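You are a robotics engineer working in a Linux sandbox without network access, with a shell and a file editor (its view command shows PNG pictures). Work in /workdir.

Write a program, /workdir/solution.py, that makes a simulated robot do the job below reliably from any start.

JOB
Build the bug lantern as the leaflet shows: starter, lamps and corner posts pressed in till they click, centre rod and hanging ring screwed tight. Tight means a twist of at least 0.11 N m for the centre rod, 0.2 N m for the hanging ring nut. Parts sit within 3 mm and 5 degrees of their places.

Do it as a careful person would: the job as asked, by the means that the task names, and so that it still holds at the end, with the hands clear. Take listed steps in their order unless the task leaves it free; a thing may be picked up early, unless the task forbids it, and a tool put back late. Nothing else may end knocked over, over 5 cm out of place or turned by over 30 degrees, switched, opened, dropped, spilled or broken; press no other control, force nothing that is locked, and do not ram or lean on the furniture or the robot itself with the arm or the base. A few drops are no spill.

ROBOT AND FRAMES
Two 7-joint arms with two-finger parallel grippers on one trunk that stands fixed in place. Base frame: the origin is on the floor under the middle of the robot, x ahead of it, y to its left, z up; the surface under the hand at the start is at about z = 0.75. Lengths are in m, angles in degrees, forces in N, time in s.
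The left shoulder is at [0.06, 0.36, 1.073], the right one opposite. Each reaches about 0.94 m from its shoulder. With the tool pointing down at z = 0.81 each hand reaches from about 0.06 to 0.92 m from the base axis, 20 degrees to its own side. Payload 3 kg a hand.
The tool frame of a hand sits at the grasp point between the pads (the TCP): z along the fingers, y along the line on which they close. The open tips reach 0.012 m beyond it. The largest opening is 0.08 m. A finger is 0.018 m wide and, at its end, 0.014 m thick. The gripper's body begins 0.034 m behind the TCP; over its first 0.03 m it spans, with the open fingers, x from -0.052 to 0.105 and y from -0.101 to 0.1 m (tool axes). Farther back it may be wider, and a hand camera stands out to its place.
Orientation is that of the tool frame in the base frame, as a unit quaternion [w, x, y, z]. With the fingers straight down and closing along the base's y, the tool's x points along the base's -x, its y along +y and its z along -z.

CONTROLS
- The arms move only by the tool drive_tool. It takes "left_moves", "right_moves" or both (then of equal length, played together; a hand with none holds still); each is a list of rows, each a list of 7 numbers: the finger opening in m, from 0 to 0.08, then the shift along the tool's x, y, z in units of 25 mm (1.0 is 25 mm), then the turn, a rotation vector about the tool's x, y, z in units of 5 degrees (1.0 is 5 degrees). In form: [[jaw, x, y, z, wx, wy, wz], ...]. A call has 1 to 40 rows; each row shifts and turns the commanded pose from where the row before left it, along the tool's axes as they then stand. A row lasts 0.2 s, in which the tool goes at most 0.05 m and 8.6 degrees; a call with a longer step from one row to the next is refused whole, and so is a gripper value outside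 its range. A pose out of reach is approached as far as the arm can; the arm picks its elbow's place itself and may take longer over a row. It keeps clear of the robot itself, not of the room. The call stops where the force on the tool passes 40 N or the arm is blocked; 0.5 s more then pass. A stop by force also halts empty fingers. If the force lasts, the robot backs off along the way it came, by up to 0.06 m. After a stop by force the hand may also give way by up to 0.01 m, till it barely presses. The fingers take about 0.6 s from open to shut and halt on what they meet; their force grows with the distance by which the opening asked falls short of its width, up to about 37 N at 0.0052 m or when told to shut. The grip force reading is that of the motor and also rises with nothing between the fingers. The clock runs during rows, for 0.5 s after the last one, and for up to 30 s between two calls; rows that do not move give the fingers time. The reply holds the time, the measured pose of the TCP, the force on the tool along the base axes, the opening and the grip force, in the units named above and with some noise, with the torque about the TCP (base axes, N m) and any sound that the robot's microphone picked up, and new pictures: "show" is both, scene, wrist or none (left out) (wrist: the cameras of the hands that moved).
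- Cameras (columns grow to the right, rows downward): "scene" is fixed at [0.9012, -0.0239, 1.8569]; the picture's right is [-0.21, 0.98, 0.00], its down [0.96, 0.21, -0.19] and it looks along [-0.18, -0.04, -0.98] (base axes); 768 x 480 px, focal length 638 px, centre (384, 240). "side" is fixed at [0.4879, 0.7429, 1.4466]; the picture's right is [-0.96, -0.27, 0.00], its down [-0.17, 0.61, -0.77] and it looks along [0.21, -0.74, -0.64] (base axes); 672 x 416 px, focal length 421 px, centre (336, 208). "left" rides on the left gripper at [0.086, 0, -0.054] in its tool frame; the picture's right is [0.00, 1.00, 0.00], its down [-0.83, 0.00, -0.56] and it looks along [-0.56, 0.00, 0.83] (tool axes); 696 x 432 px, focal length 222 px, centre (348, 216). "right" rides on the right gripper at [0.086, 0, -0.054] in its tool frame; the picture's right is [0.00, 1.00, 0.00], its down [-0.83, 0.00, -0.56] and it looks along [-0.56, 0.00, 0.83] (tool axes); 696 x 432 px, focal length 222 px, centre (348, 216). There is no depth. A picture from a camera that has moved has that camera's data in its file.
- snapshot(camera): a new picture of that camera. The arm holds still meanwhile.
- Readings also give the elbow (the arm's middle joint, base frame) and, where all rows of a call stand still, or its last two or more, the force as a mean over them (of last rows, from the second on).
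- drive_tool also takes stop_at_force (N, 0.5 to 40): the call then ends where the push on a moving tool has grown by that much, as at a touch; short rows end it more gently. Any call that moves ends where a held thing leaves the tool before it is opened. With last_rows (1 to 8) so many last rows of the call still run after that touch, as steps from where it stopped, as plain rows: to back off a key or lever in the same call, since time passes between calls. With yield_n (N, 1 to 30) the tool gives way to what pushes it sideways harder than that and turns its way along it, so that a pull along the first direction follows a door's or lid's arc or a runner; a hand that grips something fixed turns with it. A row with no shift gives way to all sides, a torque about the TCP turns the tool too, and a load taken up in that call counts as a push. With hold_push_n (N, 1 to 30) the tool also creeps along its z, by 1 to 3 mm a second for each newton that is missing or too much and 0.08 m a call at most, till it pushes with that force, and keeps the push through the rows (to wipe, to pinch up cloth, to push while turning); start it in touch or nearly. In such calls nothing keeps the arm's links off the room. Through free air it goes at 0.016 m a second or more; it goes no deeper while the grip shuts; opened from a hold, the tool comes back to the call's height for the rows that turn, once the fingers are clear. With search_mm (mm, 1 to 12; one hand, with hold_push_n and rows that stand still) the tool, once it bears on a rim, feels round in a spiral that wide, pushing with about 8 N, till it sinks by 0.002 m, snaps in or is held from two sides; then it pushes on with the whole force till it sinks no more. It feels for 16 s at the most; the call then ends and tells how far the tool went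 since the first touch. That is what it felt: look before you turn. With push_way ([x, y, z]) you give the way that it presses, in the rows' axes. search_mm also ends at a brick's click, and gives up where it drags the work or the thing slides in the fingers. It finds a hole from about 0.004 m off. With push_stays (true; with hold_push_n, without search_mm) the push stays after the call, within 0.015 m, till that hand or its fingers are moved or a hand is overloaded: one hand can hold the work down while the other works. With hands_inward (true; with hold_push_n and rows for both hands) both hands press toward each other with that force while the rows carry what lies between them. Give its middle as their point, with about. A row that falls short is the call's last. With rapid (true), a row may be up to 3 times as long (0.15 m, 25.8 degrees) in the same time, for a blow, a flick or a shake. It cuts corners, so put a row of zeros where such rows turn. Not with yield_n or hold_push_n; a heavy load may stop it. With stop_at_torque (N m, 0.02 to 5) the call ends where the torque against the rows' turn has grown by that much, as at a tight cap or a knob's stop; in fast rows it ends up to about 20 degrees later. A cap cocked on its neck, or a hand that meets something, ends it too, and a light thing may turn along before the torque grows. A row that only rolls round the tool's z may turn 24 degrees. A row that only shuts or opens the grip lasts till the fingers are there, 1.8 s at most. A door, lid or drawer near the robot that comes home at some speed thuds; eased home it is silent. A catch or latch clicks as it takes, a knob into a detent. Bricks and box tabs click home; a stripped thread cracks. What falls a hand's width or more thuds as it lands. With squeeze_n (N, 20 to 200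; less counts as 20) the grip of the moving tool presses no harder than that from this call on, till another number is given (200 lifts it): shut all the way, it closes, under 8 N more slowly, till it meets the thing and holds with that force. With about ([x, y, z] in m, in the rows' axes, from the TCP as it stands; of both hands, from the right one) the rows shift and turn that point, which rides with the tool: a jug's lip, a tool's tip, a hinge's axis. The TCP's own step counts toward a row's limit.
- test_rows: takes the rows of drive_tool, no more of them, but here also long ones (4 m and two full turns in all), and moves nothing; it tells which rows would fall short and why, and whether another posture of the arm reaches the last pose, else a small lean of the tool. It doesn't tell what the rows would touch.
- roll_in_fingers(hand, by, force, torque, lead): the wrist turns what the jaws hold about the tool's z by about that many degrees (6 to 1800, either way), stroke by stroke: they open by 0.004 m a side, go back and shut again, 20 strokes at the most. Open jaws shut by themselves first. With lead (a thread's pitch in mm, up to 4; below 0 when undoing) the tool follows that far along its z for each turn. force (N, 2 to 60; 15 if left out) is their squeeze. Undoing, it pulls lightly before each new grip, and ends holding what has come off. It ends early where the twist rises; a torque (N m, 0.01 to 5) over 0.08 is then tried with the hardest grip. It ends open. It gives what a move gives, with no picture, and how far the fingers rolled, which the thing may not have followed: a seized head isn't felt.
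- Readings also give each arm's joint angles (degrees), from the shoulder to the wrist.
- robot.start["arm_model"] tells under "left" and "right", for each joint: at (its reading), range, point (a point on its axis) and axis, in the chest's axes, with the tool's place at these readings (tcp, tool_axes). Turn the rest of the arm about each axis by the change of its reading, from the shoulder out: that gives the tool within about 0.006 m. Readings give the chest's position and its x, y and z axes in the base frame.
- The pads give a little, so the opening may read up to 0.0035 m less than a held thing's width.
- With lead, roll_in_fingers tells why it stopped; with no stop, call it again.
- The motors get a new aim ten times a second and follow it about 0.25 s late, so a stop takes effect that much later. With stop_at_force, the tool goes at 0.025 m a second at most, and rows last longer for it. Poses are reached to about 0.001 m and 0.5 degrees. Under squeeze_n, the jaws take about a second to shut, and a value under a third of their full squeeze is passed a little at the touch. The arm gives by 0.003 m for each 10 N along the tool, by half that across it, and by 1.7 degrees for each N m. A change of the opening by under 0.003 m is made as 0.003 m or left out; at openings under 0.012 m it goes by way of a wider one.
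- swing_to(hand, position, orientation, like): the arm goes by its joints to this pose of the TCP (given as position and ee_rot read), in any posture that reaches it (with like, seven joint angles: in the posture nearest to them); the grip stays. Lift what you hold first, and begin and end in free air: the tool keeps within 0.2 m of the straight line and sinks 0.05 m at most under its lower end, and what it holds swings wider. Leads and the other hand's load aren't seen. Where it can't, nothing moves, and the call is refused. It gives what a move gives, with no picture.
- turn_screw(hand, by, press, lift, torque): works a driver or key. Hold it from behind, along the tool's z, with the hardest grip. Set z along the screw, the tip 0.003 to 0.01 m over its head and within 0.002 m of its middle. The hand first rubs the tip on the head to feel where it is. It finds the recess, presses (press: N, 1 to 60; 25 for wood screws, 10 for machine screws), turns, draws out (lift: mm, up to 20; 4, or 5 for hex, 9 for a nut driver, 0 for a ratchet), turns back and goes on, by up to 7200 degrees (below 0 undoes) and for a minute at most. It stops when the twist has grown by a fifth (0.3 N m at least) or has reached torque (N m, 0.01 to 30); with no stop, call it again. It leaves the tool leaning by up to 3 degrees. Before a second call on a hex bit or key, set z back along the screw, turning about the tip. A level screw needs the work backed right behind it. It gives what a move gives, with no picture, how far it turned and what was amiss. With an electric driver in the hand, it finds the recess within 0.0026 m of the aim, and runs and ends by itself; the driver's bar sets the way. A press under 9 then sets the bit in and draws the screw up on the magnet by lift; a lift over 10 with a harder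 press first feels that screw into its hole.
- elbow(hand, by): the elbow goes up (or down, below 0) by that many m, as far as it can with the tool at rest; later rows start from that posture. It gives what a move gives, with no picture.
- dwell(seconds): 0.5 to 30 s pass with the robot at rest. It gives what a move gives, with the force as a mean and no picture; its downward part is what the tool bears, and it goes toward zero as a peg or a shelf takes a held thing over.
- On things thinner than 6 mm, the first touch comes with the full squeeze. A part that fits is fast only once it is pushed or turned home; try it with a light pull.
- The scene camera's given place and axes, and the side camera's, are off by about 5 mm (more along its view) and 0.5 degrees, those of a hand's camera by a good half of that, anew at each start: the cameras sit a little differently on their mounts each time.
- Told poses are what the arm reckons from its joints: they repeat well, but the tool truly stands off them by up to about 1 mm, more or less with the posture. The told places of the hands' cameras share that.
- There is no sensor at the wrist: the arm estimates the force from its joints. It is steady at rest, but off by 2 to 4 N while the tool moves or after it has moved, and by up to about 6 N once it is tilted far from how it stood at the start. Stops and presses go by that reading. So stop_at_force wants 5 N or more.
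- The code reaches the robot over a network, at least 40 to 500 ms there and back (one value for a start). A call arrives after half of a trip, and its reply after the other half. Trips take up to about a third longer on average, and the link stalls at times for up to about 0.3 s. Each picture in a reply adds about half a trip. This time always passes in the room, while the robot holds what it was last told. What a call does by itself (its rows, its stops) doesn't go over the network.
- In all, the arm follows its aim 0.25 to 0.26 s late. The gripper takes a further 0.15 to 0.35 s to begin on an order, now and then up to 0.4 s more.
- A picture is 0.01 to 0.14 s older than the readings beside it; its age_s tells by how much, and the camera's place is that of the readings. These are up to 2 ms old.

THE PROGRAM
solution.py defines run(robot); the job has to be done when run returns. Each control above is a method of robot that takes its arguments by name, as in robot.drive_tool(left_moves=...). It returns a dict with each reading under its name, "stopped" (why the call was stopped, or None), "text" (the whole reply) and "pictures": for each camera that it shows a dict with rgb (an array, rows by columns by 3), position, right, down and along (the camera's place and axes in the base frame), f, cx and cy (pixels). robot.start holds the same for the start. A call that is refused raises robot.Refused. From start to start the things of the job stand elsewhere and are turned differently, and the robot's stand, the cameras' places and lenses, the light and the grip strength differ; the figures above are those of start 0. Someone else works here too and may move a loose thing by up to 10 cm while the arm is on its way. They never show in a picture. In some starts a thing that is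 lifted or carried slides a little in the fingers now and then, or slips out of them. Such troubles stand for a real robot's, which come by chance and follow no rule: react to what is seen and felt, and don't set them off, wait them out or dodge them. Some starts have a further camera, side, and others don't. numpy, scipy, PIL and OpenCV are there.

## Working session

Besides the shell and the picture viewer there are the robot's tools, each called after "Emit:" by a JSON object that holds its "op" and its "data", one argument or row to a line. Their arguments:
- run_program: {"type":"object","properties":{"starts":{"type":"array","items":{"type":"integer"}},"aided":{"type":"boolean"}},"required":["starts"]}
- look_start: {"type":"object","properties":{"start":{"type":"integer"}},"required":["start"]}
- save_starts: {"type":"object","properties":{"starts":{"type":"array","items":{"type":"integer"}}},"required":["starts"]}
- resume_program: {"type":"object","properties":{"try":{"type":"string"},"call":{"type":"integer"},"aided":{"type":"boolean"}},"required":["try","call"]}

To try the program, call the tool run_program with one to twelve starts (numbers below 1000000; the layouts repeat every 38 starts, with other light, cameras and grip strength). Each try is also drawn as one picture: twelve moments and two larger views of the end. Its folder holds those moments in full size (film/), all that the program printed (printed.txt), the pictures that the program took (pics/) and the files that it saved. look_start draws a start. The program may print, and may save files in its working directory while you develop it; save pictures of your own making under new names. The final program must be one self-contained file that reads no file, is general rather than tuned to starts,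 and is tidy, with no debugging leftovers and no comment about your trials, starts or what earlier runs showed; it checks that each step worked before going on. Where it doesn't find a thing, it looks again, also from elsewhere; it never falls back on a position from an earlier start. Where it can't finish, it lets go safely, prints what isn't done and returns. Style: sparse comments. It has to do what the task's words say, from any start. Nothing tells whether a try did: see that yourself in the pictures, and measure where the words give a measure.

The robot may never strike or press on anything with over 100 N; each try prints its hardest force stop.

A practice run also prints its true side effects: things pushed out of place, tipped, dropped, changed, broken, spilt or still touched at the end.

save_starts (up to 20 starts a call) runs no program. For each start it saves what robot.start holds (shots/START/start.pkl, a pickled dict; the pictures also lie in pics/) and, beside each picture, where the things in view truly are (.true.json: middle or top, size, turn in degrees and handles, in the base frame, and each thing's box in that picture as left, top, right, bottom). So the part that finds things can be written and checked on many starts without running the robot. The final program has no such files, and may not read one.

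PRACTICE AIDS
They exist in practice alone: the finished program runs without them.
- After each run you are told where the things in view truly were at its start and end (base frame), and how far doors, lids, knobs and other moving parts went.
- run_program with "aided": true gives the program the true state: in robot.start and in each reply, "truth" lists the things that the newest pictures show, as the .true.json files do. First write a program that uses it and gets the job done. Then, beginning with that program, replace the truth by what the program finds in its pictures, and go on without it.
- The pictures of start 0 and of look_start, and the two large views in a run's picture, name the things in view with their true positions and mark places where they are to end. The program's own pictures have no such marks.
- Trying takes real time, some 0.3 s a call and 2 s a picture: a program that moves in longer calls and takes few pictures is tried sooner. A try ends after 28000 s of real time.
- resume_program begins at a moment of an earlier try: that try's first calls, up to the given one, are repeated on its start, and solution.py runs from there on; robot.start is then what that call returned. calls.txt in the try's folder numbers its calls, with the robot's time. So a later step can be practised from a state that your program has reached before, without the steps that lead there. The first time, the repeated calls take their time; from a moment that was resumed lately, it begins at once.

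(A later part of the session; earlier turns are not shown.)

```bash
cd /workdir/src; cat a_geom.py b_shapes.py
```

```text
"""Builds the bug lantern in the leaflet's order. Lengths are in mm, angles in degrees."""
import contextlib
import functools
import itertools
from dataclasses import dataclass, replace

import cv2
import numpy as np
from scipy.optimize import least_squares
from scipy.spatial import ConvexHull, cKDTree
from scipy.spatial.transform import Rotation

X, Y, Z = np.eye(3)
TABLE = 750.0
RNG = np.random.default_rng(1)


# ---------------------------------------------------------------- geometry

def unit(v):
    return v / (np.linalg.norm(v, axis=-1, keepdims=True) + 1e-12)


def shift(*p):
    T = np.eye(4)
    T[:3, 3] = np.hstack(p)
    return T


def turn(axis, angle=1.0):
    T = np.eye(4)
    T[:3, :3] = Rotation.from_rotvec(np.multiply(axis, angle), degrees=True).as_matrix()
    return T


def frame(p, x, y, z):
    T = shift(p)
    T[:3, :3] = np.column_stack([x, y, z])
    return T


def inv(T):
    return frame(-T[:3, :3].T @ T[:3, 3], *T[:3, :3])


def apply(T, points):
    return np.asarray(points, float) @ T[:3, :3].T + T[:3, 3]


def twist(d):
    return shift(d[:3]) @ turn(d[3:])


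def untwist(T):
    return np.r_[T[:3, 3], Rotation.from_matrix(T[:3, :3]).as_rotvec(degrees=True)]


def apart(A, B):
    d = untwist(inv(A) @ B)
    return np.linalg.norm(d[:3]), np.linalg.norm(d[3:])


def above(T, height):
    return shift(0, 0, height) @ T


def spun(T, point, axis, angle):
    return shift(point) @ turn(axis, angle) @ shift(-np.asarray(point)) @ T


def angle_between(a, b):
    return np.degrees(np.arccos(np.clip(np.sum(a * b, -1), -1, 1)))


def yaw_of(T):
    return np.degrees(np.arctan2(T[1, 0], T[0, 0]))


def wrap(angle, period=360):
    return (angle + period / 2) % period - period / 2


def box(x0, x1, y0, y1, z0, z1):
    return np.array(list(itertools.product((x0, x1), (y0, y1), (z0, z1))), float)


def disc(r, z, sides=16):
    a = np.arange(sides) * 2 * np.pi / sides
    r = r * 2 / (1 + np.cos(np.pi / sides))
    return np.column_stack([r * np.cos(a), r * np.sin(a), np.full(sides, float(z))])


def drum(r, z0, z1):
    return np.vstack([disc(r, z0), disc(r, z1)])


def rounded(w, d, r, z):
    a = np.radians([0, 30, 60, 90])
    arc = np.column_stack([w - r + r * np.cos(a), d - r + r * np.sin(a), np.full(4, float(z))])
    return np.vstack([arc, arc[::-1] * [-1, 1, 1], arc * [-1, -1, 1], arc[::-1] * [1, -1, 1]])


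def oblong(w, d, z):
    return np.array([[w, d, z], [-w, d, z], [-w, -d, z], [w, -d, z]], float)


def walls(*outlines):
    """The convex pieces of a closed wall whose cross-section runs through the given outlines."""
    rings = np.array(outlines)
    return [np.vstack([rings[:, i - 1], rings[:, i]]) for i in range(rings.shape[1])]


def chamfered(wall, z0, z1):
    return (0, z0), (0, z1), (0.25 * wall, z1), (wall, z1 - wall), (wall, z0)


def socket(w, d, wall, z0, z1):
    return walls(*[oblong(w - inset, d - inset, z) for inset, z in chamfered(wall, z0, z1)])


def sleeve(r, wall, z0, z1):
    return walls(*[disc(r - inset, z, 12) for inset, z in chamfered(wall, z0, z1)])


def paint(colour, solids, T=np.eye(4)):
    return [(apply(T, s), colour) for s in solids]


GREEN, CREAM, BLACK, GREY, WOOD, VIOLET, BRASS, STEEL, RED, WHITE, PAD = range(11)
COLOURS = np.array([(40, 68, 40), (195, 175, 145), (32, 30, 30), (155, 140, 122), (160, 112, 68), (120, 88, 145),
                    (185, 125, 35), (135, 122, 105), (160, 35, 30), (175, 165, 150), (55, 48, 48)], float)


class Shape:
    """A union of coloured convex solids, with points sampled along its edges and over its skin."""

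    def __init__(self, solids, pitch=2.0):
        self.solids, self.pitch = solids, pitch
        planes, edges, skin = [], [], []
        for points, _ in solids:
            hull = ConvexHull(points)
            faces = np.unique(np.round(hull.equations, 3) + 0.0, axis=0)
            planes.append(faces)
            for i, corners in enumerate(hull.simplices):
                for k, j in enumerate(hull.neighbors[i]):
                    n1, n2 = hull.equations[i, :3], hull.equations[j, :3]
                    if j > i and n1 @ n2 < 0.995:
                        a, b = points[np.delete(corners, k)]
                        n = max(1, round(np.linalg.norm(b - a) / pitch))
                        along = a + np.outer((np.arange(n) + 0.5) / n, b - a)
                        edges.append(np.hstack([along, np.tile(np.r_[unit(b - a), n1, n2], (n, 1))]))
            low, high = points.min(0), points.max(0)
            lattice = np.stack(np.meshgrid(*[np.linspace(a, b, int((b - a) / 7) + 2) for a, b in zip(low, high)]), -1)
            lattice = lattice.reshape(-1, 3)
            height = lattice @ faces[:, :3].T + faces[:, 3]
            lattice -= height.max(1, keepdims=True) * faces[height.argmax(1), :3]
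            on = (abs(height.max(1)) < 4) & ((lattice @ faces[:, :3].T + faces[:, 3]).max(1) < 0.2)
            skin += [points, lattice[on]]
        most = max(map(len, planes))
        self.planes = np.array([np.resize(p, (most, 4)) for p in planes], np.float32)
        self.colours = np.array([c for _, c in solids])
        self.low = np.array([p.min(0) for p, _ in solids], np.float32)
        self.high = np.array([p.max(0) for p, _ in solids], np.float32)
        edges = np.vstack(edges)
        self.edges = edges[RNG.permutation(len(edges))].reshape(-1, 4, 3)
        skin = np.vstack(skin + [edges[:, :3]])
        self.skin = skin[np.unique(np.round(skin / 4), axis=0, return_index=True)[1]]
        self.middle = (self.low.min(0) + self.high.max(0)).astype(float) / 2
        self.radius = np.linalg.norm(self.skin - self.middle, axis=1).max()

    def cast(self, origin, rays):
        """For the rays that hit: their indices, distances, colours and the normals there."""
        origin, rays = origin.astype(np.float32), rays.astype(np.float32)
        to = self.middle - origin
        near = np.flatnonzero((rays @ to) ** 2 > to @ to - self.radius ** 2 - 1)
        slope = 1 / (rays[near] + 1e-9)
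        enter, leave = np.zeros((1, 1), np.float32), np.full((1, 1), 1e5, np.float32)
        for k in range(3):
            a, b = (np.outer(slope[:, k], bound[:, k] - origin[k]) for bound in (self.low, self.high))
            enter, leave = np.maximum(enter, np.minimum(a, b)), np.minimum(leave, np.maximum(a, b))
        r, s = np.nonzero(enter <= leave)
        r = near[r]
        rate = np.einsum('nkj,nj->nk', self.planes[s, :, :3], rays[r]) + 1e-9
        t = -(self.planes[:, :, :3] @ origin + self.planes[:, :, 3])[s] / rate
        face = np.where(rate < 0, t, -1e9).argmax(1)
        enter = t[np.arange(len(r)), face]
        hit = np.flatnonzero((enter < np.where(rate > 0, t, 1e9).min(1)) & (enter > 0))
        hit = hit[np.argsort(enter[hit])]
        hit = hit[np.unique(r[hit], return_index=True)[1]]
        return r[hit], enter[hit], self.colours[s[hit]], self.planes[s[hit], face[hit], :3]


def joined(bodies):
    return Shape([(apply(T, s), c) for shape, T in bodies for s, c in shape.solids], bodies[0][0].pitch)


def cast(origin, rays, bodies):
    """Distance, colour, normal and body index of what each ray meets first; bodies are (shape, pose) pairs."""
    depth = np.where(rays[:, 2] < -0.05, (TABLE - 0.5 - origin[2]) / np.minimum(rays[:, 2], -0.05), 1e4)
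    colour, normal, owner = np.full(len(rays), WOOD), np.tile(Z, (len(rays), 1)), np.full(len(rays), -1)
    for k, (shape, T) in enumerate(bodies):
        i, t, c, n = shape.cast(apply(inv(T), origin), rays @ T[:3, :3])
        first = (t < depth[i]) | (owner[i] < 0)
        i = i[first]
        depth[i], colour[i], normal[i], owner[i] = t[first], c[first], n[first] @ T[:3, :3].T, k
    return depth, colour, normal, owner


# ---------------------------------------------------------------- the hand and the kit

def finger_shape():
    def slab(x, *section):
        return np.array([(s * x, y, z) for y, z in section for s in (-1, 1)])

    body = [slab(8.75, (9.55, 10), (14.5, 10), (14.6, -5.5), (9.55, -5.5)),
            slab(9.4, (8.1, -5.5), (15.3, -5.5), (26.2, -21.8), (17.1, -21.8)),
            slab(9.4, (12.5, -24), (26.2, -21.8), (26.2, -34), (11, -34))]
    return paint(PAD, [slab(8.75, (0, 10), (9.55, 10), (9.55, -5.2), (0, -5.2))]) + paint(WHITE, body)


def finger_pair(gap):
    """Both fingers, with only those edges that stand out clearly in the hand's own camera."""
    shape = Shape([((s + [0, gap / 2, 0]) * [1, side, 1], c) for s, c in finger_shape() for side in (1, -1)], 1.0)
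    y, z, lengthwise = abs(shape.edges[:, 0, 1]) - gap / 2, shape.edges[:, 0, 2], abs(shape.edges[:, 1, 1]) < 0.9
    shape.edges = shape.edges[(y > 2.5) & ((z > -19) | ((y > 20) & (z > -30) & lengthwise))]
    return shape


FINGERS = [Shape([(s * [1, side, 1], c) for s, c in finger_shape()], 3.0) for side in (1, -1)]
HAND_BOXES = [(-20, 20, -103, 103, -48, -34), (-26, 26, -104, 104, -104, -48), (-53, -26, -17, 17, -82, -44),
              (74, 114, -15, 15, -84, -46), (26, 56, -8, 8, -100, -76), (56, 80, -8, 8, -90, -66),
              (-45, 45, -45, 45, -260, -94), (-75, -20, -80, -20, -150, -104)]
FINGER_BOXES = [(-9, 9, 0, 14.6, -5.5, 11), (-9.5, 9.5, 8, 20.5, -14, -5.5), (-9.5, 9.5, 11, 26.2, -34, -14)]
LINK = 62.0
PALM = Shape(paint(WHITE, [box(-15, 15, -100, 100, -60, -34)]), 20.0)
BODY = Shape(paint(WHITE, [box(*b) for b in HAND_BOXES]), 6.0)


def finger_bodies(tool, gap):
    return [(FINGERS[0], tool @ shift(0, gap / 2, 0)), (FINGERS[1], tool @ shift(0, -gap / 2, 0))]


FLOOR = 30.0
QUARTERS = [turn(Z, a) for a in (0, 90, 180, 270)]
HALVES = QUARTERS[::2]
ROUND = [turn(Z, a) for a in range(0, 360, 30)]


def base_solids():
    slab = [rounded(78.5, 78.5, 1, 0), rounded(81.5, 81.5, 4, 3), rounded(81.5, 81.5, 4, 28.5),
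            rounded(80, 80, 2.5, FLOOR)]
    solids = paint(GREEN, [np.vstack(slab)])
    for T in QUARTERS:
        solids += paint(GREEN, socket(13.3, 13.3, 3, FLOOR, 44), T @ shift(66, 66, 0))
        solids += paint(GREEN, [box(62.2, 70, -52.7, 52.7, FLOOR, 43.7)], T)
    for T in HALVES:
        solids += paint(BLACK, socket(48.5, 5, 3, FLOOR, 42), T @ shift(0, 28.5, 0))
        solids += paint(CREAM, socket(12.5, 19.5, 3.1, FLOOR, 43), T @ shift(34, 0, 0))
    return solids + paint(CREAM, sleeve(13.4, 2.8, FLOOR, 41), shift(0, -48, 0)) + paint(STEEL, [drum(3.1, FLOOR, 41)])


def tray_solids():
    rim = walls(rounded(125.5, 165.5, 13, 0), rounded(125.5, 165.5, 13, 11.5), rounded(123.5, 163.5, 11, 11.5),
                rounded(123.5, 163.5, 11, 0))
    return paint(GREY, [np.vstack([rounded(123.5, 163.5, 11, 0), rounded(123.5, 163.5, 11, 4)])] + rim)


def plate_solids(colour, w, h, bars, bar):
    rails = [box(-w, w, -1.5, 1.5, 0, 13.5), box(-w, w, -1.5, 1.5, h - 13.5, h)]
    rails += [box(x, x + 8, -1.5, 1.5, 13.5, h - 13.5) for x in (-w, w - 8)]
    places = np.linspace(8 - w, w - 8, bars + 2)[1:-1]
    return paint(colour, rails + [box(x - bar, x + bar, -1.2, 1.2, 13.5, h - 13.5) for x in places])


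def lamp_solids():
    tube = np.vstack([disc(6.25, 24, 12), disc(6.25, 99, 12), disc(4.7, 103, 12), disc(2, 105, 12)])
    return paint(CREAM, [box(-8.8, 8.8, -16, 16, 0, 24)]) + paint(VIOLET, [tube + [0, 7.2, 0], tube - [0, 7.2, 0]])


def ring_solids():
    hoop = walls(*[disc(13.6 + 2.2 * np.cos(a), 2.2 * np.sin(a), 14) for a in np.arange(10) * np.pi / 5])
    return paint(BRASS, [drum(12, 0, 16.5)]) + paint(BRASS, hoop, shift(0, 0, 31) @ turn(Y, 90))


def roof_solids():
    boss = walls(disc(13.8, 17), disc(13.8, 36), disc(3.6, 36), disc(3.6, 17))
    return paint(GREEN, [np.vstack([oblong(84, 84, 0), oblong(84, 84, 8.3), oblong(12, 12, 22)])] + boss)


RACK_SLOTS = {'wire grid': [shift(-42, y, 4) for y in (-126, -76)],
              'corner post': [shift(85, y, 4) for y in (-120, -40, 40, 120)],
              'guard panel': [shift(-42, y, 4) for y in (-22, 28, 78, 128)]}
ROD_SLOT = shift(95, -45, 4)


def rack_solids():
    sizes = {'wire grid': (48, 4.6), 'corner post': (13.2, 13.2), 'guard panel': (63, 4.6)}
    return tray_solids() + [s for name, slots in RACK_SLOTS.items() for T in slots
                            for s in paint(GREY, socket(*sizes[name], 2.6, 0, 16), T)]


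def holder_solids():
    lamps = [s for x in (30, 90) for s in paint(GREY, socket(12, 19.5, 3, 4, 12), shift(x, -110, 0))]
    return tray_solids() + lamps + paint(GREY, sleeve(11, 3, 0, 21), ROD_SLOT)


BASE = Shape(base_solids())
RACK = Shape(rack_solids(), 4.0)
TRAY = Shape(holder_solids(), 3.0)
LEAFLET = Shape(paint(CREAM, [box(0, 2, -210, 210, 0, 297)], turn(Y, 29)), 4.0)
ROD = Shape(paint(STEEL, [drum(7, 0, 89), drum(9.2, 89, 114.5), drum(2.5, 114.5, 160)]))
STARTER = Shape(paint(CREAM, [drum(10.4, 0, 20.3), drum(10.4, 27.3, 34)]) + paint(RED, [drum(10.4, 20.3, 27.3)]), 1.0)
LAMP = Shape(lamp_solids(), 1.5)
GRID = Shape(plate_solids(STEEL, 45, 100, 0, 0), 1.5)
POST = Shape(paint(BLACK, [box(-5.1, 5.1, -5.1, 5.1, 0, 120)] + [apply(T, box(2.6, 10, 2.6, 10, 0, 120)) for T in QUARTERS]))
PANEL = Shape(plate_solids(GREEN, 60, 104, 8, 1.5))
ROOF = Shape(roof_solids())
RING = Shape(ring_solids(), 1.0)


def resting(shape, *turns):
    """The poses in which the shape rests on the origin after each of these turns."""
    poses = [T @ shift(-shape.middle) for T in turns]
    return [shift(0, 0, -apply(T, shape.skin)[:, 2].min()) @ T for T in poses]


@dataclass(eq=False)
class Spot:
    """A place to grip a part: its x and z, the width there and the ways the jaws may lie round the part's axis.
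    It is amid if the part runs on evenly to both sides."""
    x: float
    z: float
    width: float
    spins: list
    cost: float = 0.0
    amid: bool = False


@dataclass(eq=False)
class Kind:
    """turns leave it looking the same; seats are in the base's frame; depth is how far it goes in and lean how far
    the hand may lean while fitting it; from a tilt of `rights` it drops back on its foot; tight is in N m; lying, it
    may be tilted by `rocks` from its rests; quality is the share of its edges that a clear picture shows; swivel is
    how far it may be turned on the table."""
    name: str
    shape: Shape
    turns: list
    rests: list
    spots: list = ()
    seats: list = ()
    depth: float = 0.0
    fastening: str = 'loose'
    lean: float = 40.0
    rights: float = 0.0
    tight: float = 0.0
    rocks: float = 0.1
    quality: float = 0.6
    swivel: float = 180.0


UP, FLAT, ON_EDGE = np.eye(4), turn(Y, 90), turn(X, 90)
FLIP = shift(0, 0, 120) @ turn(X, 180)
CROSSWISE, LENGTHWISE = QUARTERS[1::2], [turn(X, 90), turn(X, -90)]
RING_RESTS = (0, 0), (0, 14), (20, 9), (-20, 9), (38, 0), (-38, 0), (90, -5)
KINDS = {k.name: k for k in [
    Kind('base', BASE, [UP], [UP], [Spot(x, 46.5, 67, HALVES) for x in (28, -28)]),
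    Kind('rack', RACK, [UP], [UP], swivel=30),
    Kind('tray', TRAY, [UP], [UP], swivel=30),
    Kind('leaflet', LEAFLET, [UP], [UP], swivel=30),
    Kind('centre rod', ROD, ROUND, resting(ROD, UP, turn(Y, 88.6)),
         [Spot(0, 134, 5, ROUND), Spot(0, 102, 18.4, ROUND, 2), Spot(0, 70, 14, ROUND, 1, True)],
         [shift(0, 0, 36)], 5, 'screw', 64, tight=0.11),
    Kind('starter', STARTER, ROUND, resting(STARTER, UP, FLAT),
         [Spot(0, 27, 20.8, ROUND), Spot(0, 31, 20.8, ROUND, 0.7), Spot(0, 17, 34, LENGTHWISE, 4)],
         [shift(0, -48, FLOOR)], 11, 'press', 40, 16),
    Kind('lamp', LAMP, HALVES, resting(LAMP, UP, turn(Y, 92), turn(X, 91.6)),
         [Spot(0, 12, 32, HALVES), Spot(0, 12, 17.6, CROSSWISE, 0.3)]
         + [Spot(0, z, 27, HALVES, 0, 50 < z < 80) for z in (42, 61, 76, 91)]
         + [Spot(0, z, 12.5, CROSSWISE, 0.3, z == 61) for z in (61, 88)],
         [T @ shift(34, 0, FLOOR) for T in HALVES], 13, 'press'),
    Kind('wire grid', GRID, HALVES, resting(GRID, UP, ON_EDGE),
         [Spot(x, z, 3, HALVES, abs(x) / 40 + (z - 96) / 6)
          for x in (0, 8, -8, 16, -16, 24, -24, 34, -34, 42, -42) for z in (96, 101)],
         [T @ shift(0, 29, FLOOR) for T in HALVES], 12, lean=55),
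    Kind('corner post', POST, QUARTERS + [T @ FLIP for T in QUARTERS], resting(POST, UP, FLAT),
         [Spot(0, z, 20, QUARTERS) for z in (104, 16)] + [Spot(0, 60, 20, QUARTERS, 1, True)],
         [T @ shift(66, 66, FLOOR) for T in QUARTERS], 15, 'press'),
    Kind('guard panel', PANEL, HALVES, resting(PANEL, UP, ON_EDGE),
         [Spot(x, 100, 3, HALVES, abs(x) / 40) for x in (0, 18, -18, 28, -28, 37, -37)],
         [T @ shift(0, 66, 44) for T in QUARTERS], 106, lean=55),
    Kind('roof', ROOF, QUARTERS, [UP], [Spot(0, 36, 27.6, ROUND)], [shift(0, 0, 144)], 46, quality=0.75),
    Kind('hanging ring', RING, HALVES, resting(RING, UP, *[turn(Y, 90 + dip) @ turn(Z, roll) for roll, dip in RING_RESTS]),
         [Spot(0, 45, 4.4, CROSSWISE), Spot(0, 11, 24, ROUND), Spot(0, 23.4, 46.8, LENGTHWISE, 4)],
         [shift(0, 0, 186) @ T for T in ROUND[:6]], 4, 'screw', 25, 23, tight=0.2, rocks=4),
]}
```

```bash
cd /workdir/src; cat c_vision.py
```

```text
# ---------------------------------------------------------------- vision

MOUNT = frame([86.3, 0, -54.1], Y, unit(np.array([-0.8267, 0, -0.5627])), unit(np.array([-0.5627, 0, 0.8267])))
CREDIT, GOOD, SURE = 0.55, 0.78, 0.95

# Brightness, redness and blueness of each material against the table's wood (logarithms), with their spreads.
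TINTS = {GREEN: (-0.6, -0.62, 0.12, 0.4, 0.12, 0.17), BLACK: (-1.2, -0.22, 0.33, 0.3, 0.1, 0.15),
         GREY: (0.1, -0.19, 0.29, 0.33, 0.06, 0.1), WOOD: (0.0, -0.01, 0.03, 0.35, 0.06, 0.11),
         VIOLET: (0.0, -0.08, 0.82, 0.35, 0.09, 0.17), BRASS: (-0.1, 0.0, -0.6, 0.45, 0.12, 0.24),
         RED: (-0.6, 0.5, 0.22, 0.4, 0.2, 0.18)}
TINT_OF = np.array([list(TINTS).index({CREAM: GREY, STEEL: GREY, WHITE: GREY, PAD: BLACK}.get(c, c)) for c in range(11)])


class Camera:
    def __init__(self):
        self.mount, self.wood = MOUNT, None


class View:
    """One picture. For a hand's camera it also knows the tool's pose and how far the fingers stood apart."""

    def __init__(self, picture, source, gap=None):
        self.source, self.gap, self.f = source, gap, picture['f']
        self.centre = np.array([picture['cx'], picture['cy']]) - 0.5
        self.image = cv2.GaussianBlur(picture['rgb'].astype(np.float32), (0, 0), 0.6)
        self.size = np.array(self.image.shape[1::-1])
        axes = Rotation.from_matrix(np.column_stack([picture[k] for k in ('right', 'down', 'along')])).as_matrix()
        self.tool = frame(1000 * np.array(picture['position']), *axes.T) @ inv(MOUNT)
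        self.blockers = [] if gap is None else [(PALM, self.tool)] + finger_bodies(self.tool, gap)
        if source.wood is None:
            pixels = self.project(np.column_stack([RNG.uniform([600, -500], [900, 500], (4000, 2)), np.full(4000, TABLE)]))
            colours = np.log(sample(self.image, pixels[self.shows(pixels)][None])[0] + 8)
            order = np.argsort(colours[:, 2] - colours[:, 0])
            source.wood = np.median(colours[order[:len(order) // 3]], axis=0)

    @property
    def camera(self):
        return self.tool @ self.source.mount

    def tints(self):
        """For each pixel, how likely it shows each material, in per cent."""
        r, g, b = np.moveaxis(np.log(self.image + 8) - self.source.wood, 2, 0).astype(np.float32)
        traits = (r + g + b) / 3, r - g, b - g
        odds = np.array([(1 + sum(((traits[k] - t[k]) / t[k + 3]) ** 2 for k in range(3)) / 6) ** -4.5 for t in TINTS.values()])
        return (100 * odds / (odds.sum(0) + 1e-3)).astype(np.uint8)

    def open_area(self, bodies):
        """For each pixel, whether it sees down to the table or a tray past the hands and these bodies."""
        pixels = np.stack(np.meshgrid(*[np.arange(1.5, n, 4) for n in self.size]), -1)
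        rays = self.rays(pixels.reshape(-1, 2))
        depth, _, _, owner = cast(self.camera[:3, 3], rays, self.blockers + bodies)
        free = (owner < 0) | (self.camera[2, 3] + depth * rays[:, 2] < TABLE + 12)
        return cv2.resize(cv2.erode(free.reshape(pixels.shape[:2]).astype(np.float32), np.ones((2, 2))), tuple(self.size))

    def project(self, points):
        p = apply(inv(self.camera), points)
        return self.centre + self.f * p[..., :2] / np.maximum(p[..., 2:], 1.0)

    def rays(self, pixels):
        return unit(np.insert((pixels - self.centre) / self.f, 2, 1.0, axis=-1)) @ self.camera[:3, :3].T

    def shows(self, pixels, margin=2):
        return ((pixels > margin) & (pixels < self.size - 1 - margin)).all(-1)


def sample(image, pixels, mode=cv2.INTER_LINEAR):
    p = pixels.astype(np.float32)
    return cv2.remap(image, p[..., 0], p[..., 1], mode, borderMode=cv2.BORDER_REPLICATE)


def across(view, points, tangents):
    pixels = view.project(points)
    step = view.project(points + 0.5 * tangents) - pixels
    return pixels, unit(step)[:, ::-1] * [1, -1], 2 * np.linalg.norm(step, axis=1)


def outline(view, shape, T, others, most=450):
    """The shape's edge points that should show in the view, with the colour step across each and a weight."""
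    origin = view.camera[:3, 3]
    edges = shape.edges
    sight = edges[:, 0] - apply(inv(T), origin)
    front = np.einsum('nkj,nj->nk', edges[:, 2:], sight) < 0
    sharp = np.einsum('nj,nj->n', edges[:, 2], edges[:, 3]) < 0.75
    edges = edges[(front[:, 0] != front[:, 1]) | (sharp & front[:, 0])]
    points = apply(T, edges[:, 0])
    pixels, normals, scale = across(view, points, edges[:, 1] @ T[:3, :3].T)
    keep = np.flatnonzero(view.shows(pixels) & (RNG.random(len(edges)) < 1.2 * scale))[:4 * most]
    edges, points, pixels, normals = edges[keep], points[keep], pixels[keep], normals[keep]
    probes = np.vstack([pixels, pixels - 0.9 * normals, pixels + 0.9 * normals])
    found = cast(origin, view.rays(probes), [(shape, T)] + others)
    depth, colour, normal, owner = (a.reshape(3, len(edges), *a.shape[1:]) for a in found)
    distance = np.linalg.norm(points - origin, axis=1)
    seen = (depth[0] > distance - 1.2) & ((owner[1] == 0) | (owner[2] == 0))
    seen &= ~((owner[1:] != 0) & (depth[1:] < distance - 4)).any(0)
    step, mean = COLOURS[colour[2]] - COLOURS[colour[1]], COLOURS[colour[2]] + COLOURS[colour[1]]
    level = np.linalg.norm(mean, axis=1, keepdims=True)
    brighter = (step * mean).sum(1, keepdims=True) / level ** 2
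    step = np.where(abs(brighter) > 0.25, step, step - brighter * mean)
    vague = (colour[1:] == STEEL).any(0) | ((colour[1:] == WHITE).any(0) & (abs(brighter[:, 0]) < 0.25))
    signed = (np.linalg.norm(step, axis=1) > 0.06 * level[:, 0]) & ~vague
    step = unit(step) * np.where(abs(brighter) > 0.25, 1.0, 1.8) * signed[:, None]
    crease = (normal[1] * normal[2]).sum(1) < 0.8
    weight = np.where(signed, 1.0, np.where(colour[1] != colour[2], 0.7, 0.3 * crease)) * seen
    keep = np.flatnonzero(weight)[:most]
    return edges[keep, :2], step[keep], weight[keep]


def peaks(view, pixels, normals, steps, reach):
    """Offsets and strengths of the clearest edges on a line across each pixel."""
    offsets = np.arange(-2 * reach - 3, 2 * reach + 4) / 2
    profile = sample(view.image, pixels[:, None] + offsets[:, None] * normals[:, None], cv2.INTER_CUBIC)
    change = profile[:, 2:] - profile[:, :-2]
    signed = np.einsum('nmc,nc->nm', change, steps)
    slope = np.where(steps.any(1)[:, None], signed, np.linalg.norm(change, axis=2))
    a, b, c = slope[:, :-2], slope[:, 1:-1], slope[:, 2:]
    top = (b > a) & (b >= c) & (b > 0)
    place = offsets[2:-2] + top * 0.25 * (a - c) / np.minimum(a - 2 * b + c, -1e-6)
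    relative = top * b / (np.linalg.norm(profile[:, 2:-2], axis=2) + 30)
    strength = relative ** 2 / (relative ** 2 + 0.035 ** 2)
    strength *= (0.55 + 0.45 * relative / (relative.max(1, keepdims=True) + 1e-6))
    best = np.argsort(-strength, axis=1)[:, :2 + reach // 2]
    return np.take_along_axis(place, best, 1), np.take_along_axis(strength, best, 1)


def nearest(moves, places, strengths, blur):
    error = places - moves[..., None]
    match = strengths * np.exp(-0.5 * (error / blur) ** 2)
    k = match.argmax(-1)[..., None]
    return np.take_along_axis(error, k, -1)[..., 0], np.take_along_axis(match, k, -1)[..., 0]


def fit(shape, T, views, others, sigma, about=None, blocked=True):
    """Moves the shape onto the edges in the views. sigma says how far off it may be along and round the axes
    of the frame `about`. Returns the pose, the share of its edges that were found and the information matrix."""
    about = T @ shift(shape.middle) if about is None else about
    sigma = np.asarray(sigma, float)
    start, d, quality, information = inv(about) @ T, np.zeros(6), 0.0, np.zeros((6, 6))
    lines = None
    for stage in range(3):
        F = about @ twist(d * sigma)
        T = F @ start
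        if stage < 2:
            lines = [(v, *outline(v, shape, T, others + (v.blockers if blocked else []), 600 // (len(views) + 1)))
                     for v in views]
            lines = [line for line in lines if len(line[1]) > 5]
        if not lines:
            return T, 0.0, information
        rows = []
        for view, edges, steps, weight in lines:
            points = apply(T, edges[:, 0])
            pixels, normals, _ = across(view, points, edges[:, 1] @ T[:3, :3].T)
            moved = [points + 0.1 * a for a in about[:3, :3].T]
            moved += [points + np.radians(0.1) * np.cross(a, points - F[:3, 3]) for a in about[:3, :3].T]
            rows.append((view, pixels, normals, steps, 10 * ((view.project(np.array(moved)) - pixels) * normals).sum(2).T))
        raw = np.vstack([r[4] for r in rows])
        J, weight = raw * sigma, np.concatenate([line[3] for line in lines])
        spread = np.percentile(np.linalg.norm(J, axis=1), 85)
        reach = int(np.clip(2.5 * spread, 3, 24)) if stage == 0 else 3
        places, strengths = (np.vstack(a) for a in zip(*[peaks(*r[:4], reach) for r in rows]))
        weight = weight / weight.sum()
        tries, blurs = np.zeros((1, 6)), [1.2, 0.9, 0.7, 0.7, 0.7]
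        if stage == 0:
            blur = np.clip(spread / 4, 1.0, 2.5)
            grid = np.arange(-reach, reach + 0.1, 0.5)
            table = nearest(np.tile(grid[:, None], len(J)), places, strengths, blur)[1]
            tries = RNG.normal(size=(2500, 6)) * RNG.uniform(0.4, 1.3, (2500, 1)) * (sigma > 0)
            cells = np.clip(np.rint(2 * (tries @ J.T + reach)), 0, len(grid) - 1).astype(int)
            score = table[cells, np.arange(len(J))] @ weight - 0.004 * (tries ** 2).sum(1)
            tries = np.vstack([np.zeros(6), tries[np.argsort(-score)[:15]]])
            blurs = np.geomspace(blur, 0.8, 7)
        for blur in blurs:
            error, match = nearest(tries @ J.T, places, strengths, blur)
            w = 250 * match * weight
            H = np.einsum('kn,ni,nj->kij', w, J, J, optimize=True) + np.eye(6)
            tries = tries + np.linalg.solve(H, ((w * error) @ J - tries - d)[..., None])[..., 0]
        match = nearest(tries @ J.T, places, strengths, 0.8)[1]
        k = np.argmax(match @ weight - 0.004 * ((tries + d) ** 2).sum(1))
        d, quality = d + tries[k], match[k] @ weight
        information = raw.T @ (raw * (250 * match[k] * weight)[:, None])
    return about @ twist(d * sigma) @ start, quality, information


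def colour_match(shape, T, views, others):
    """How well the pictures' colours agree with the shape where it should show."""
    points = apply(T, shape.skin[RNG.integers(len(shape.skin), size=300)] * 0.9 + 0.1 * shape.middle)
    tints, odds = [], []
    for view in views:
        pixels = view.project(points)
        pixels = pixels[view.shows(pixels)]
        _, colour, _, owner = cast(view.camera[:3, 3], view.rays(pixels), [(shape, T)] + others + view.blockers)
        column, row = np.rint(pixels[owner == 0]).astype(int).T
        tints += list(TINT_OF[colour[owner == 0]])
        odds += list(view.tints[TINT_OF[colour[owner == 0]], row, column] / 100)
    tints, odds = np.array(tints), np.array(odds)
    return np.average(odds, weights=np.bincount(tints)[tints] ** -0.5) if len(odds) > 15 else 0.0


def contrast(shape, A, B, views, others):
    """From -1 to 1: how much better the colours suit pose A than pose B, where the two would differ."""
    points, gains = np.vstack([apply(T, shape.skin[::2] * 0.96 + 0.04 * shape.middle) for T in (A, B)]), [np.zeros(20)]
    for view in views:
        pixels = view.project(points)
        pixels = pixels[view.shows(pixels)]
        a, b = (TINT_OF[cast(view.camera[:3, 3], view.rays(pixels), [(shape, T)] + others + view.blockers)[1]] for T in (A, B))
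        column, row = np.rint(pixels).astype(int).T
        gains.append((view.tints[a, row, column] / 100 - view.tints[b, row, column] / 100)[a != b])
    return np.concatenate(gains).mean()


def marks(shape, T):
    """Points in the shape with their tints, and points round it, as rows of x, y, z, tint and weight."""
    low, high = apply(T, shape.skin).min(0), apply(T, shape.skin).max(0)
    aims = apply(T, shape.skin[RNG.integers(len(shape.skin), size=900)] * 0.93 + 0.07 * shape.middle)
    eye = (low + high) / 2 + [-170, 0, 300]
    rays = unit(aims - eye)
    depth, colour, _, owner = cast(eye, rays, [(shape, T)])
    points, tints = (eye + rays * depth[:, None])[owner == 0], TINT_OF[colour[owner == 0]]
    share = np.bincount(tints)[tints] ** -0.8 * np.where(tints == TINT_OF[GREY], 0.25, 1)
    pick = RNG.choice(len(points), 48, p=share / share.sum())
    rows = np.column_stack([points[pick, :2], 5 * np.rint(points[pick, 2] / 5), tints[pick], np.full(48, 1 / 48)])
    flat = apply(T, shape.skin)[:, :2]
    rim = cv2.convexHull(flat.astype(np.float32))[:, 0].astype(float)
    rim = np.vstack([rim, rim[:1]])
    length = np.r_[0, np.cumsum(np.linalg.norm(np.diff(rim, axis=0), axis=1))]
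    rim = np.column_stack([np.interp(np.linspace(0, length[-1], 24, endpoint=False), length, c) for c in rim.T])
    rim += 9 * unit(np.roll(rim, -1, 0) - np.roll(rim, 1, 0))[:, ::-1] * [1, -1]
    main = np.bincount(tints[pick]).argmax()
    return np.vstack([rows, np.column_stack([rim, np.full((24, 3), [10, main, -0.9 / 24])])])


def seeds(kind, views, region, others):
    """The poses on the table within the region (x0, x1, y0, y1) whose colours suit the kind best."""
    cell, pad = 2.5, int(kind.shape.radius / 2.5) + 8
    xs, ys = (np.arange(a - pad * cell, b + pad * cell, cell) for a, b in (region[:2], region[2:]))
    size = len(xs) - 2 * pad, len(ys) - 2 * pad
    marked = [marks(kind.shape, rest) for rest in kind.rests]
    wanted, areas = np.unique(np.vstack(marked)[:, 2:4], axis=0), [view.open_area(others) for view in views]
    charts, found = {}, []
    for z in np.unique(wanted[:, 0]):
        tints = wanted[wanted[:, 0] == z, 1].astype(int)
        level, odds, weight = np.stack(np.broadcast_arrays(xs[:, None], ys, TABLE + 2 + z), -1), 0.02, 0.15
        for view, area in zip(views, areas):
            pixels = view.project(level)
            seen = view.shows(pixels) * sample(area, pixels)
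            odds, weight = odds + seen / 100 * [sample(view.tints[tint], pixels) for tint in tints], weight + seen
        charts.update({(z, tint): cv2.GaussianBlur(chart / weight, (0, 0), 0.8) for tint, chart in zip(tints, odds)})
    for rest, rows in zip(kind.rests, marked):
        for yaw in np.arange(-kind.swivel, kind.swivel, 90 / int(kind.shape.radius / 10 + 3)):
            score = np.zeros(size, np.float32)
            cells = np.rint(apply(turn(Z, yaw), rows[:, :3])[:, :2] / cell).astype(int) + pad
            for (i, j), (_, _, z, tint, share) in zip(cells, rows):
                score += share * charts[z, tint][i:i + size[0], j:j + size[1]]
            tops = np.argwhere(score == cv2.dilate(score, np.ones((9, 9))))
            tops = tops[np.argsort(-score[tuple(tops.T)])[:4]]
            found += [(score[i, j], shift(xs[i + pad], ys[j + pad], TABLE + 2) @ turn(Z, yaw) @ rest) for i, j in tops]
    found.sort(key=lambda f: -f[0])
    return [T for score, T in found if score > 0.5 * found[0][0]]


def alike(kind, A, B, distance, angle):
    if np.linalg.norm(apply(A, kind.shape.middle) - apply(B, kind.shape.middle)) > distance:
        return False
    return max(np.trace((A @ S)[:3, :3].T @ B[:3, :3]) for S in kind.turns) > 1 + 2 * np.cos(np.radians(angle))


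def clearest(views, shape, T, others, count=3):
    """The views that show most of the shape."""
    points = apply(T, shape.skin[RNG.integers(len(shape.skin), size=60)] * 0.9 + 0.1 * shape.middle)

    def merit(view):
        pixels = view.project(points)
        depth, _, _, owner = cast(view.camera[:3, 3], view.rays(pixels), [(shape, T)] + others + view.blockers)
        return ((owner == 0) * view.shows(pixels) / depth).sum()

    return views if len(views) <= count else sorted(views, key=merit)[-count:]


def settle(kind, T, views, others, side, height=0.3, tilt=0.1):
    """Fits a resting thing that may be so far off sideways, in height and in tilt. Returns its pose and credit."""
    shape = kind.shape
    about, views = shift(apply(T, shape.middle)), clearest(views, shape, T, others)
    T, quality, _ = fit(shape, T, views, others, [side, side, height, tilt, tilt, 60 * side / shape.radius], about)
    return T, quality / kind.quality * min(1.0, 0.25 + colour_match(shape, T, views, others))


def track(kind, T, views, others, sides=(1.5, 4, 9)):
    """Fits a resting thing near its pose, casting wider until it shows clearly."""
    best, tilt = (T, 0.0), kind.rocks if abs(T[2, 2]) < 0.5 else 0.1
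    for side in sides:
        found = settle(kind, T, views, others, side, 0.3 + tilt / 8, tilt)
        if side > 2:
            found = settle(kind, found[0], views, others, 1.2, 0.3, tilt / 2)
        best = found if found[1] > best[1] + 0.04 else best
        if best[1] > SURE:
            break
    return best


def search(kind, views, region, others, taken=()):
    """The likeliest pose of a thing of this kind in the region, away from the poses already taken."""
    tried, best, radius = [], (None, 0.0), kind.shape.radius
    spacing = 8 + np.ptp(kind.shape.skin[:, :2], axis=0).min() / 2
    for T in seeds(kind, views, region, others):
        nearby = [S for S in tried if alike(kind, T, S, radius, 180)]
        if (len(nearby) > 5 or any(alike(kind, T, S, 8 + radius / 20, 20) for S in nearby)
                or any(alike(kind, T, S, spacing, 180) for S in taken)):
            continue
        tried.append(T)
        T, _ = settle(kind, T, views, others, 3 + radius / 35, 1.5, 60 / radius)
        T, credit = settle(kind, T, views, others, 1.8, 1, 60 / radius)
        if credit > best[1] and not any(alike(kind, T, S, spacing, 180) for S in taken):
            best = T, credit
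        if len(tried) >= (4 if best[1] > SURE + 0.15 else 8 if best[1] > GOOD else 20):
            break
    return best


def calibrate(views, base=None):
    """Finds how a hand's camera sits on its mount, from the fingers and, if it is known, the base in its pictures."""
    source, terms = views[0].source, []

    def term(view, T, information, about, doubt):
        spread = np.linalg.inv(information + 1e-3 * np.eye(6)) + np.diag(np.square(doubt))
        return view.tool, inv(view.camera) @ about, inv(T) @ about, np.linalg.cholesky(np.linalg.inv(spread)).T

    def misses(d):
        mount, moved = MOUNT @ twist(d[:6]), twist(np.r_[d[6:9], 0, 0, d[9]])
        rows = [W @ untwist(inv(tool @ mount @ seen) @ (base @ moved if on_base else tool) @ local)
                for on_base, (tool, seen, local, W) in terms]
        return np.concatenate(rows + [d[:6] / [3, 3, 3, 0.3, 0.3, 0.3], d[6:] / [9, 9, 0.7, 9]])

    for view in views:
        pair, T = finger_pair(view.gap), view.tool
        for sigma in ([3, 3, 3, 0.1, 0.1, 0.1], [1, 1, 1, 0.2, 0.2, 0.2]):
            T, quality, information = fit(pair, T, [view], [], sigma, view.tool, blocked=False)
        if quality > 0.6:
            terms.append((False, term(view, T, information, T, [0.9, 0.3, 1.0, 0.08, 0.5, 0.08])))
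        if base is not None:
            about = base @ shift(0, 0, 35)
            T, quality, information = fit(BASE, base, [view], [], [2, 2, 1, 0.25, 0.25, 0.7], about)
            if quality > 0.35:
                terms.append((True, term(view, T, information, T @ shift(0, 0, 35), [0.5, 0.5, 0.5, 0.1, 0.1, 0.1])))
    source.mount = MOUNT @ twist(least_squares(misses, np.zeros(10), loss='soft_l1').x[:6])
```

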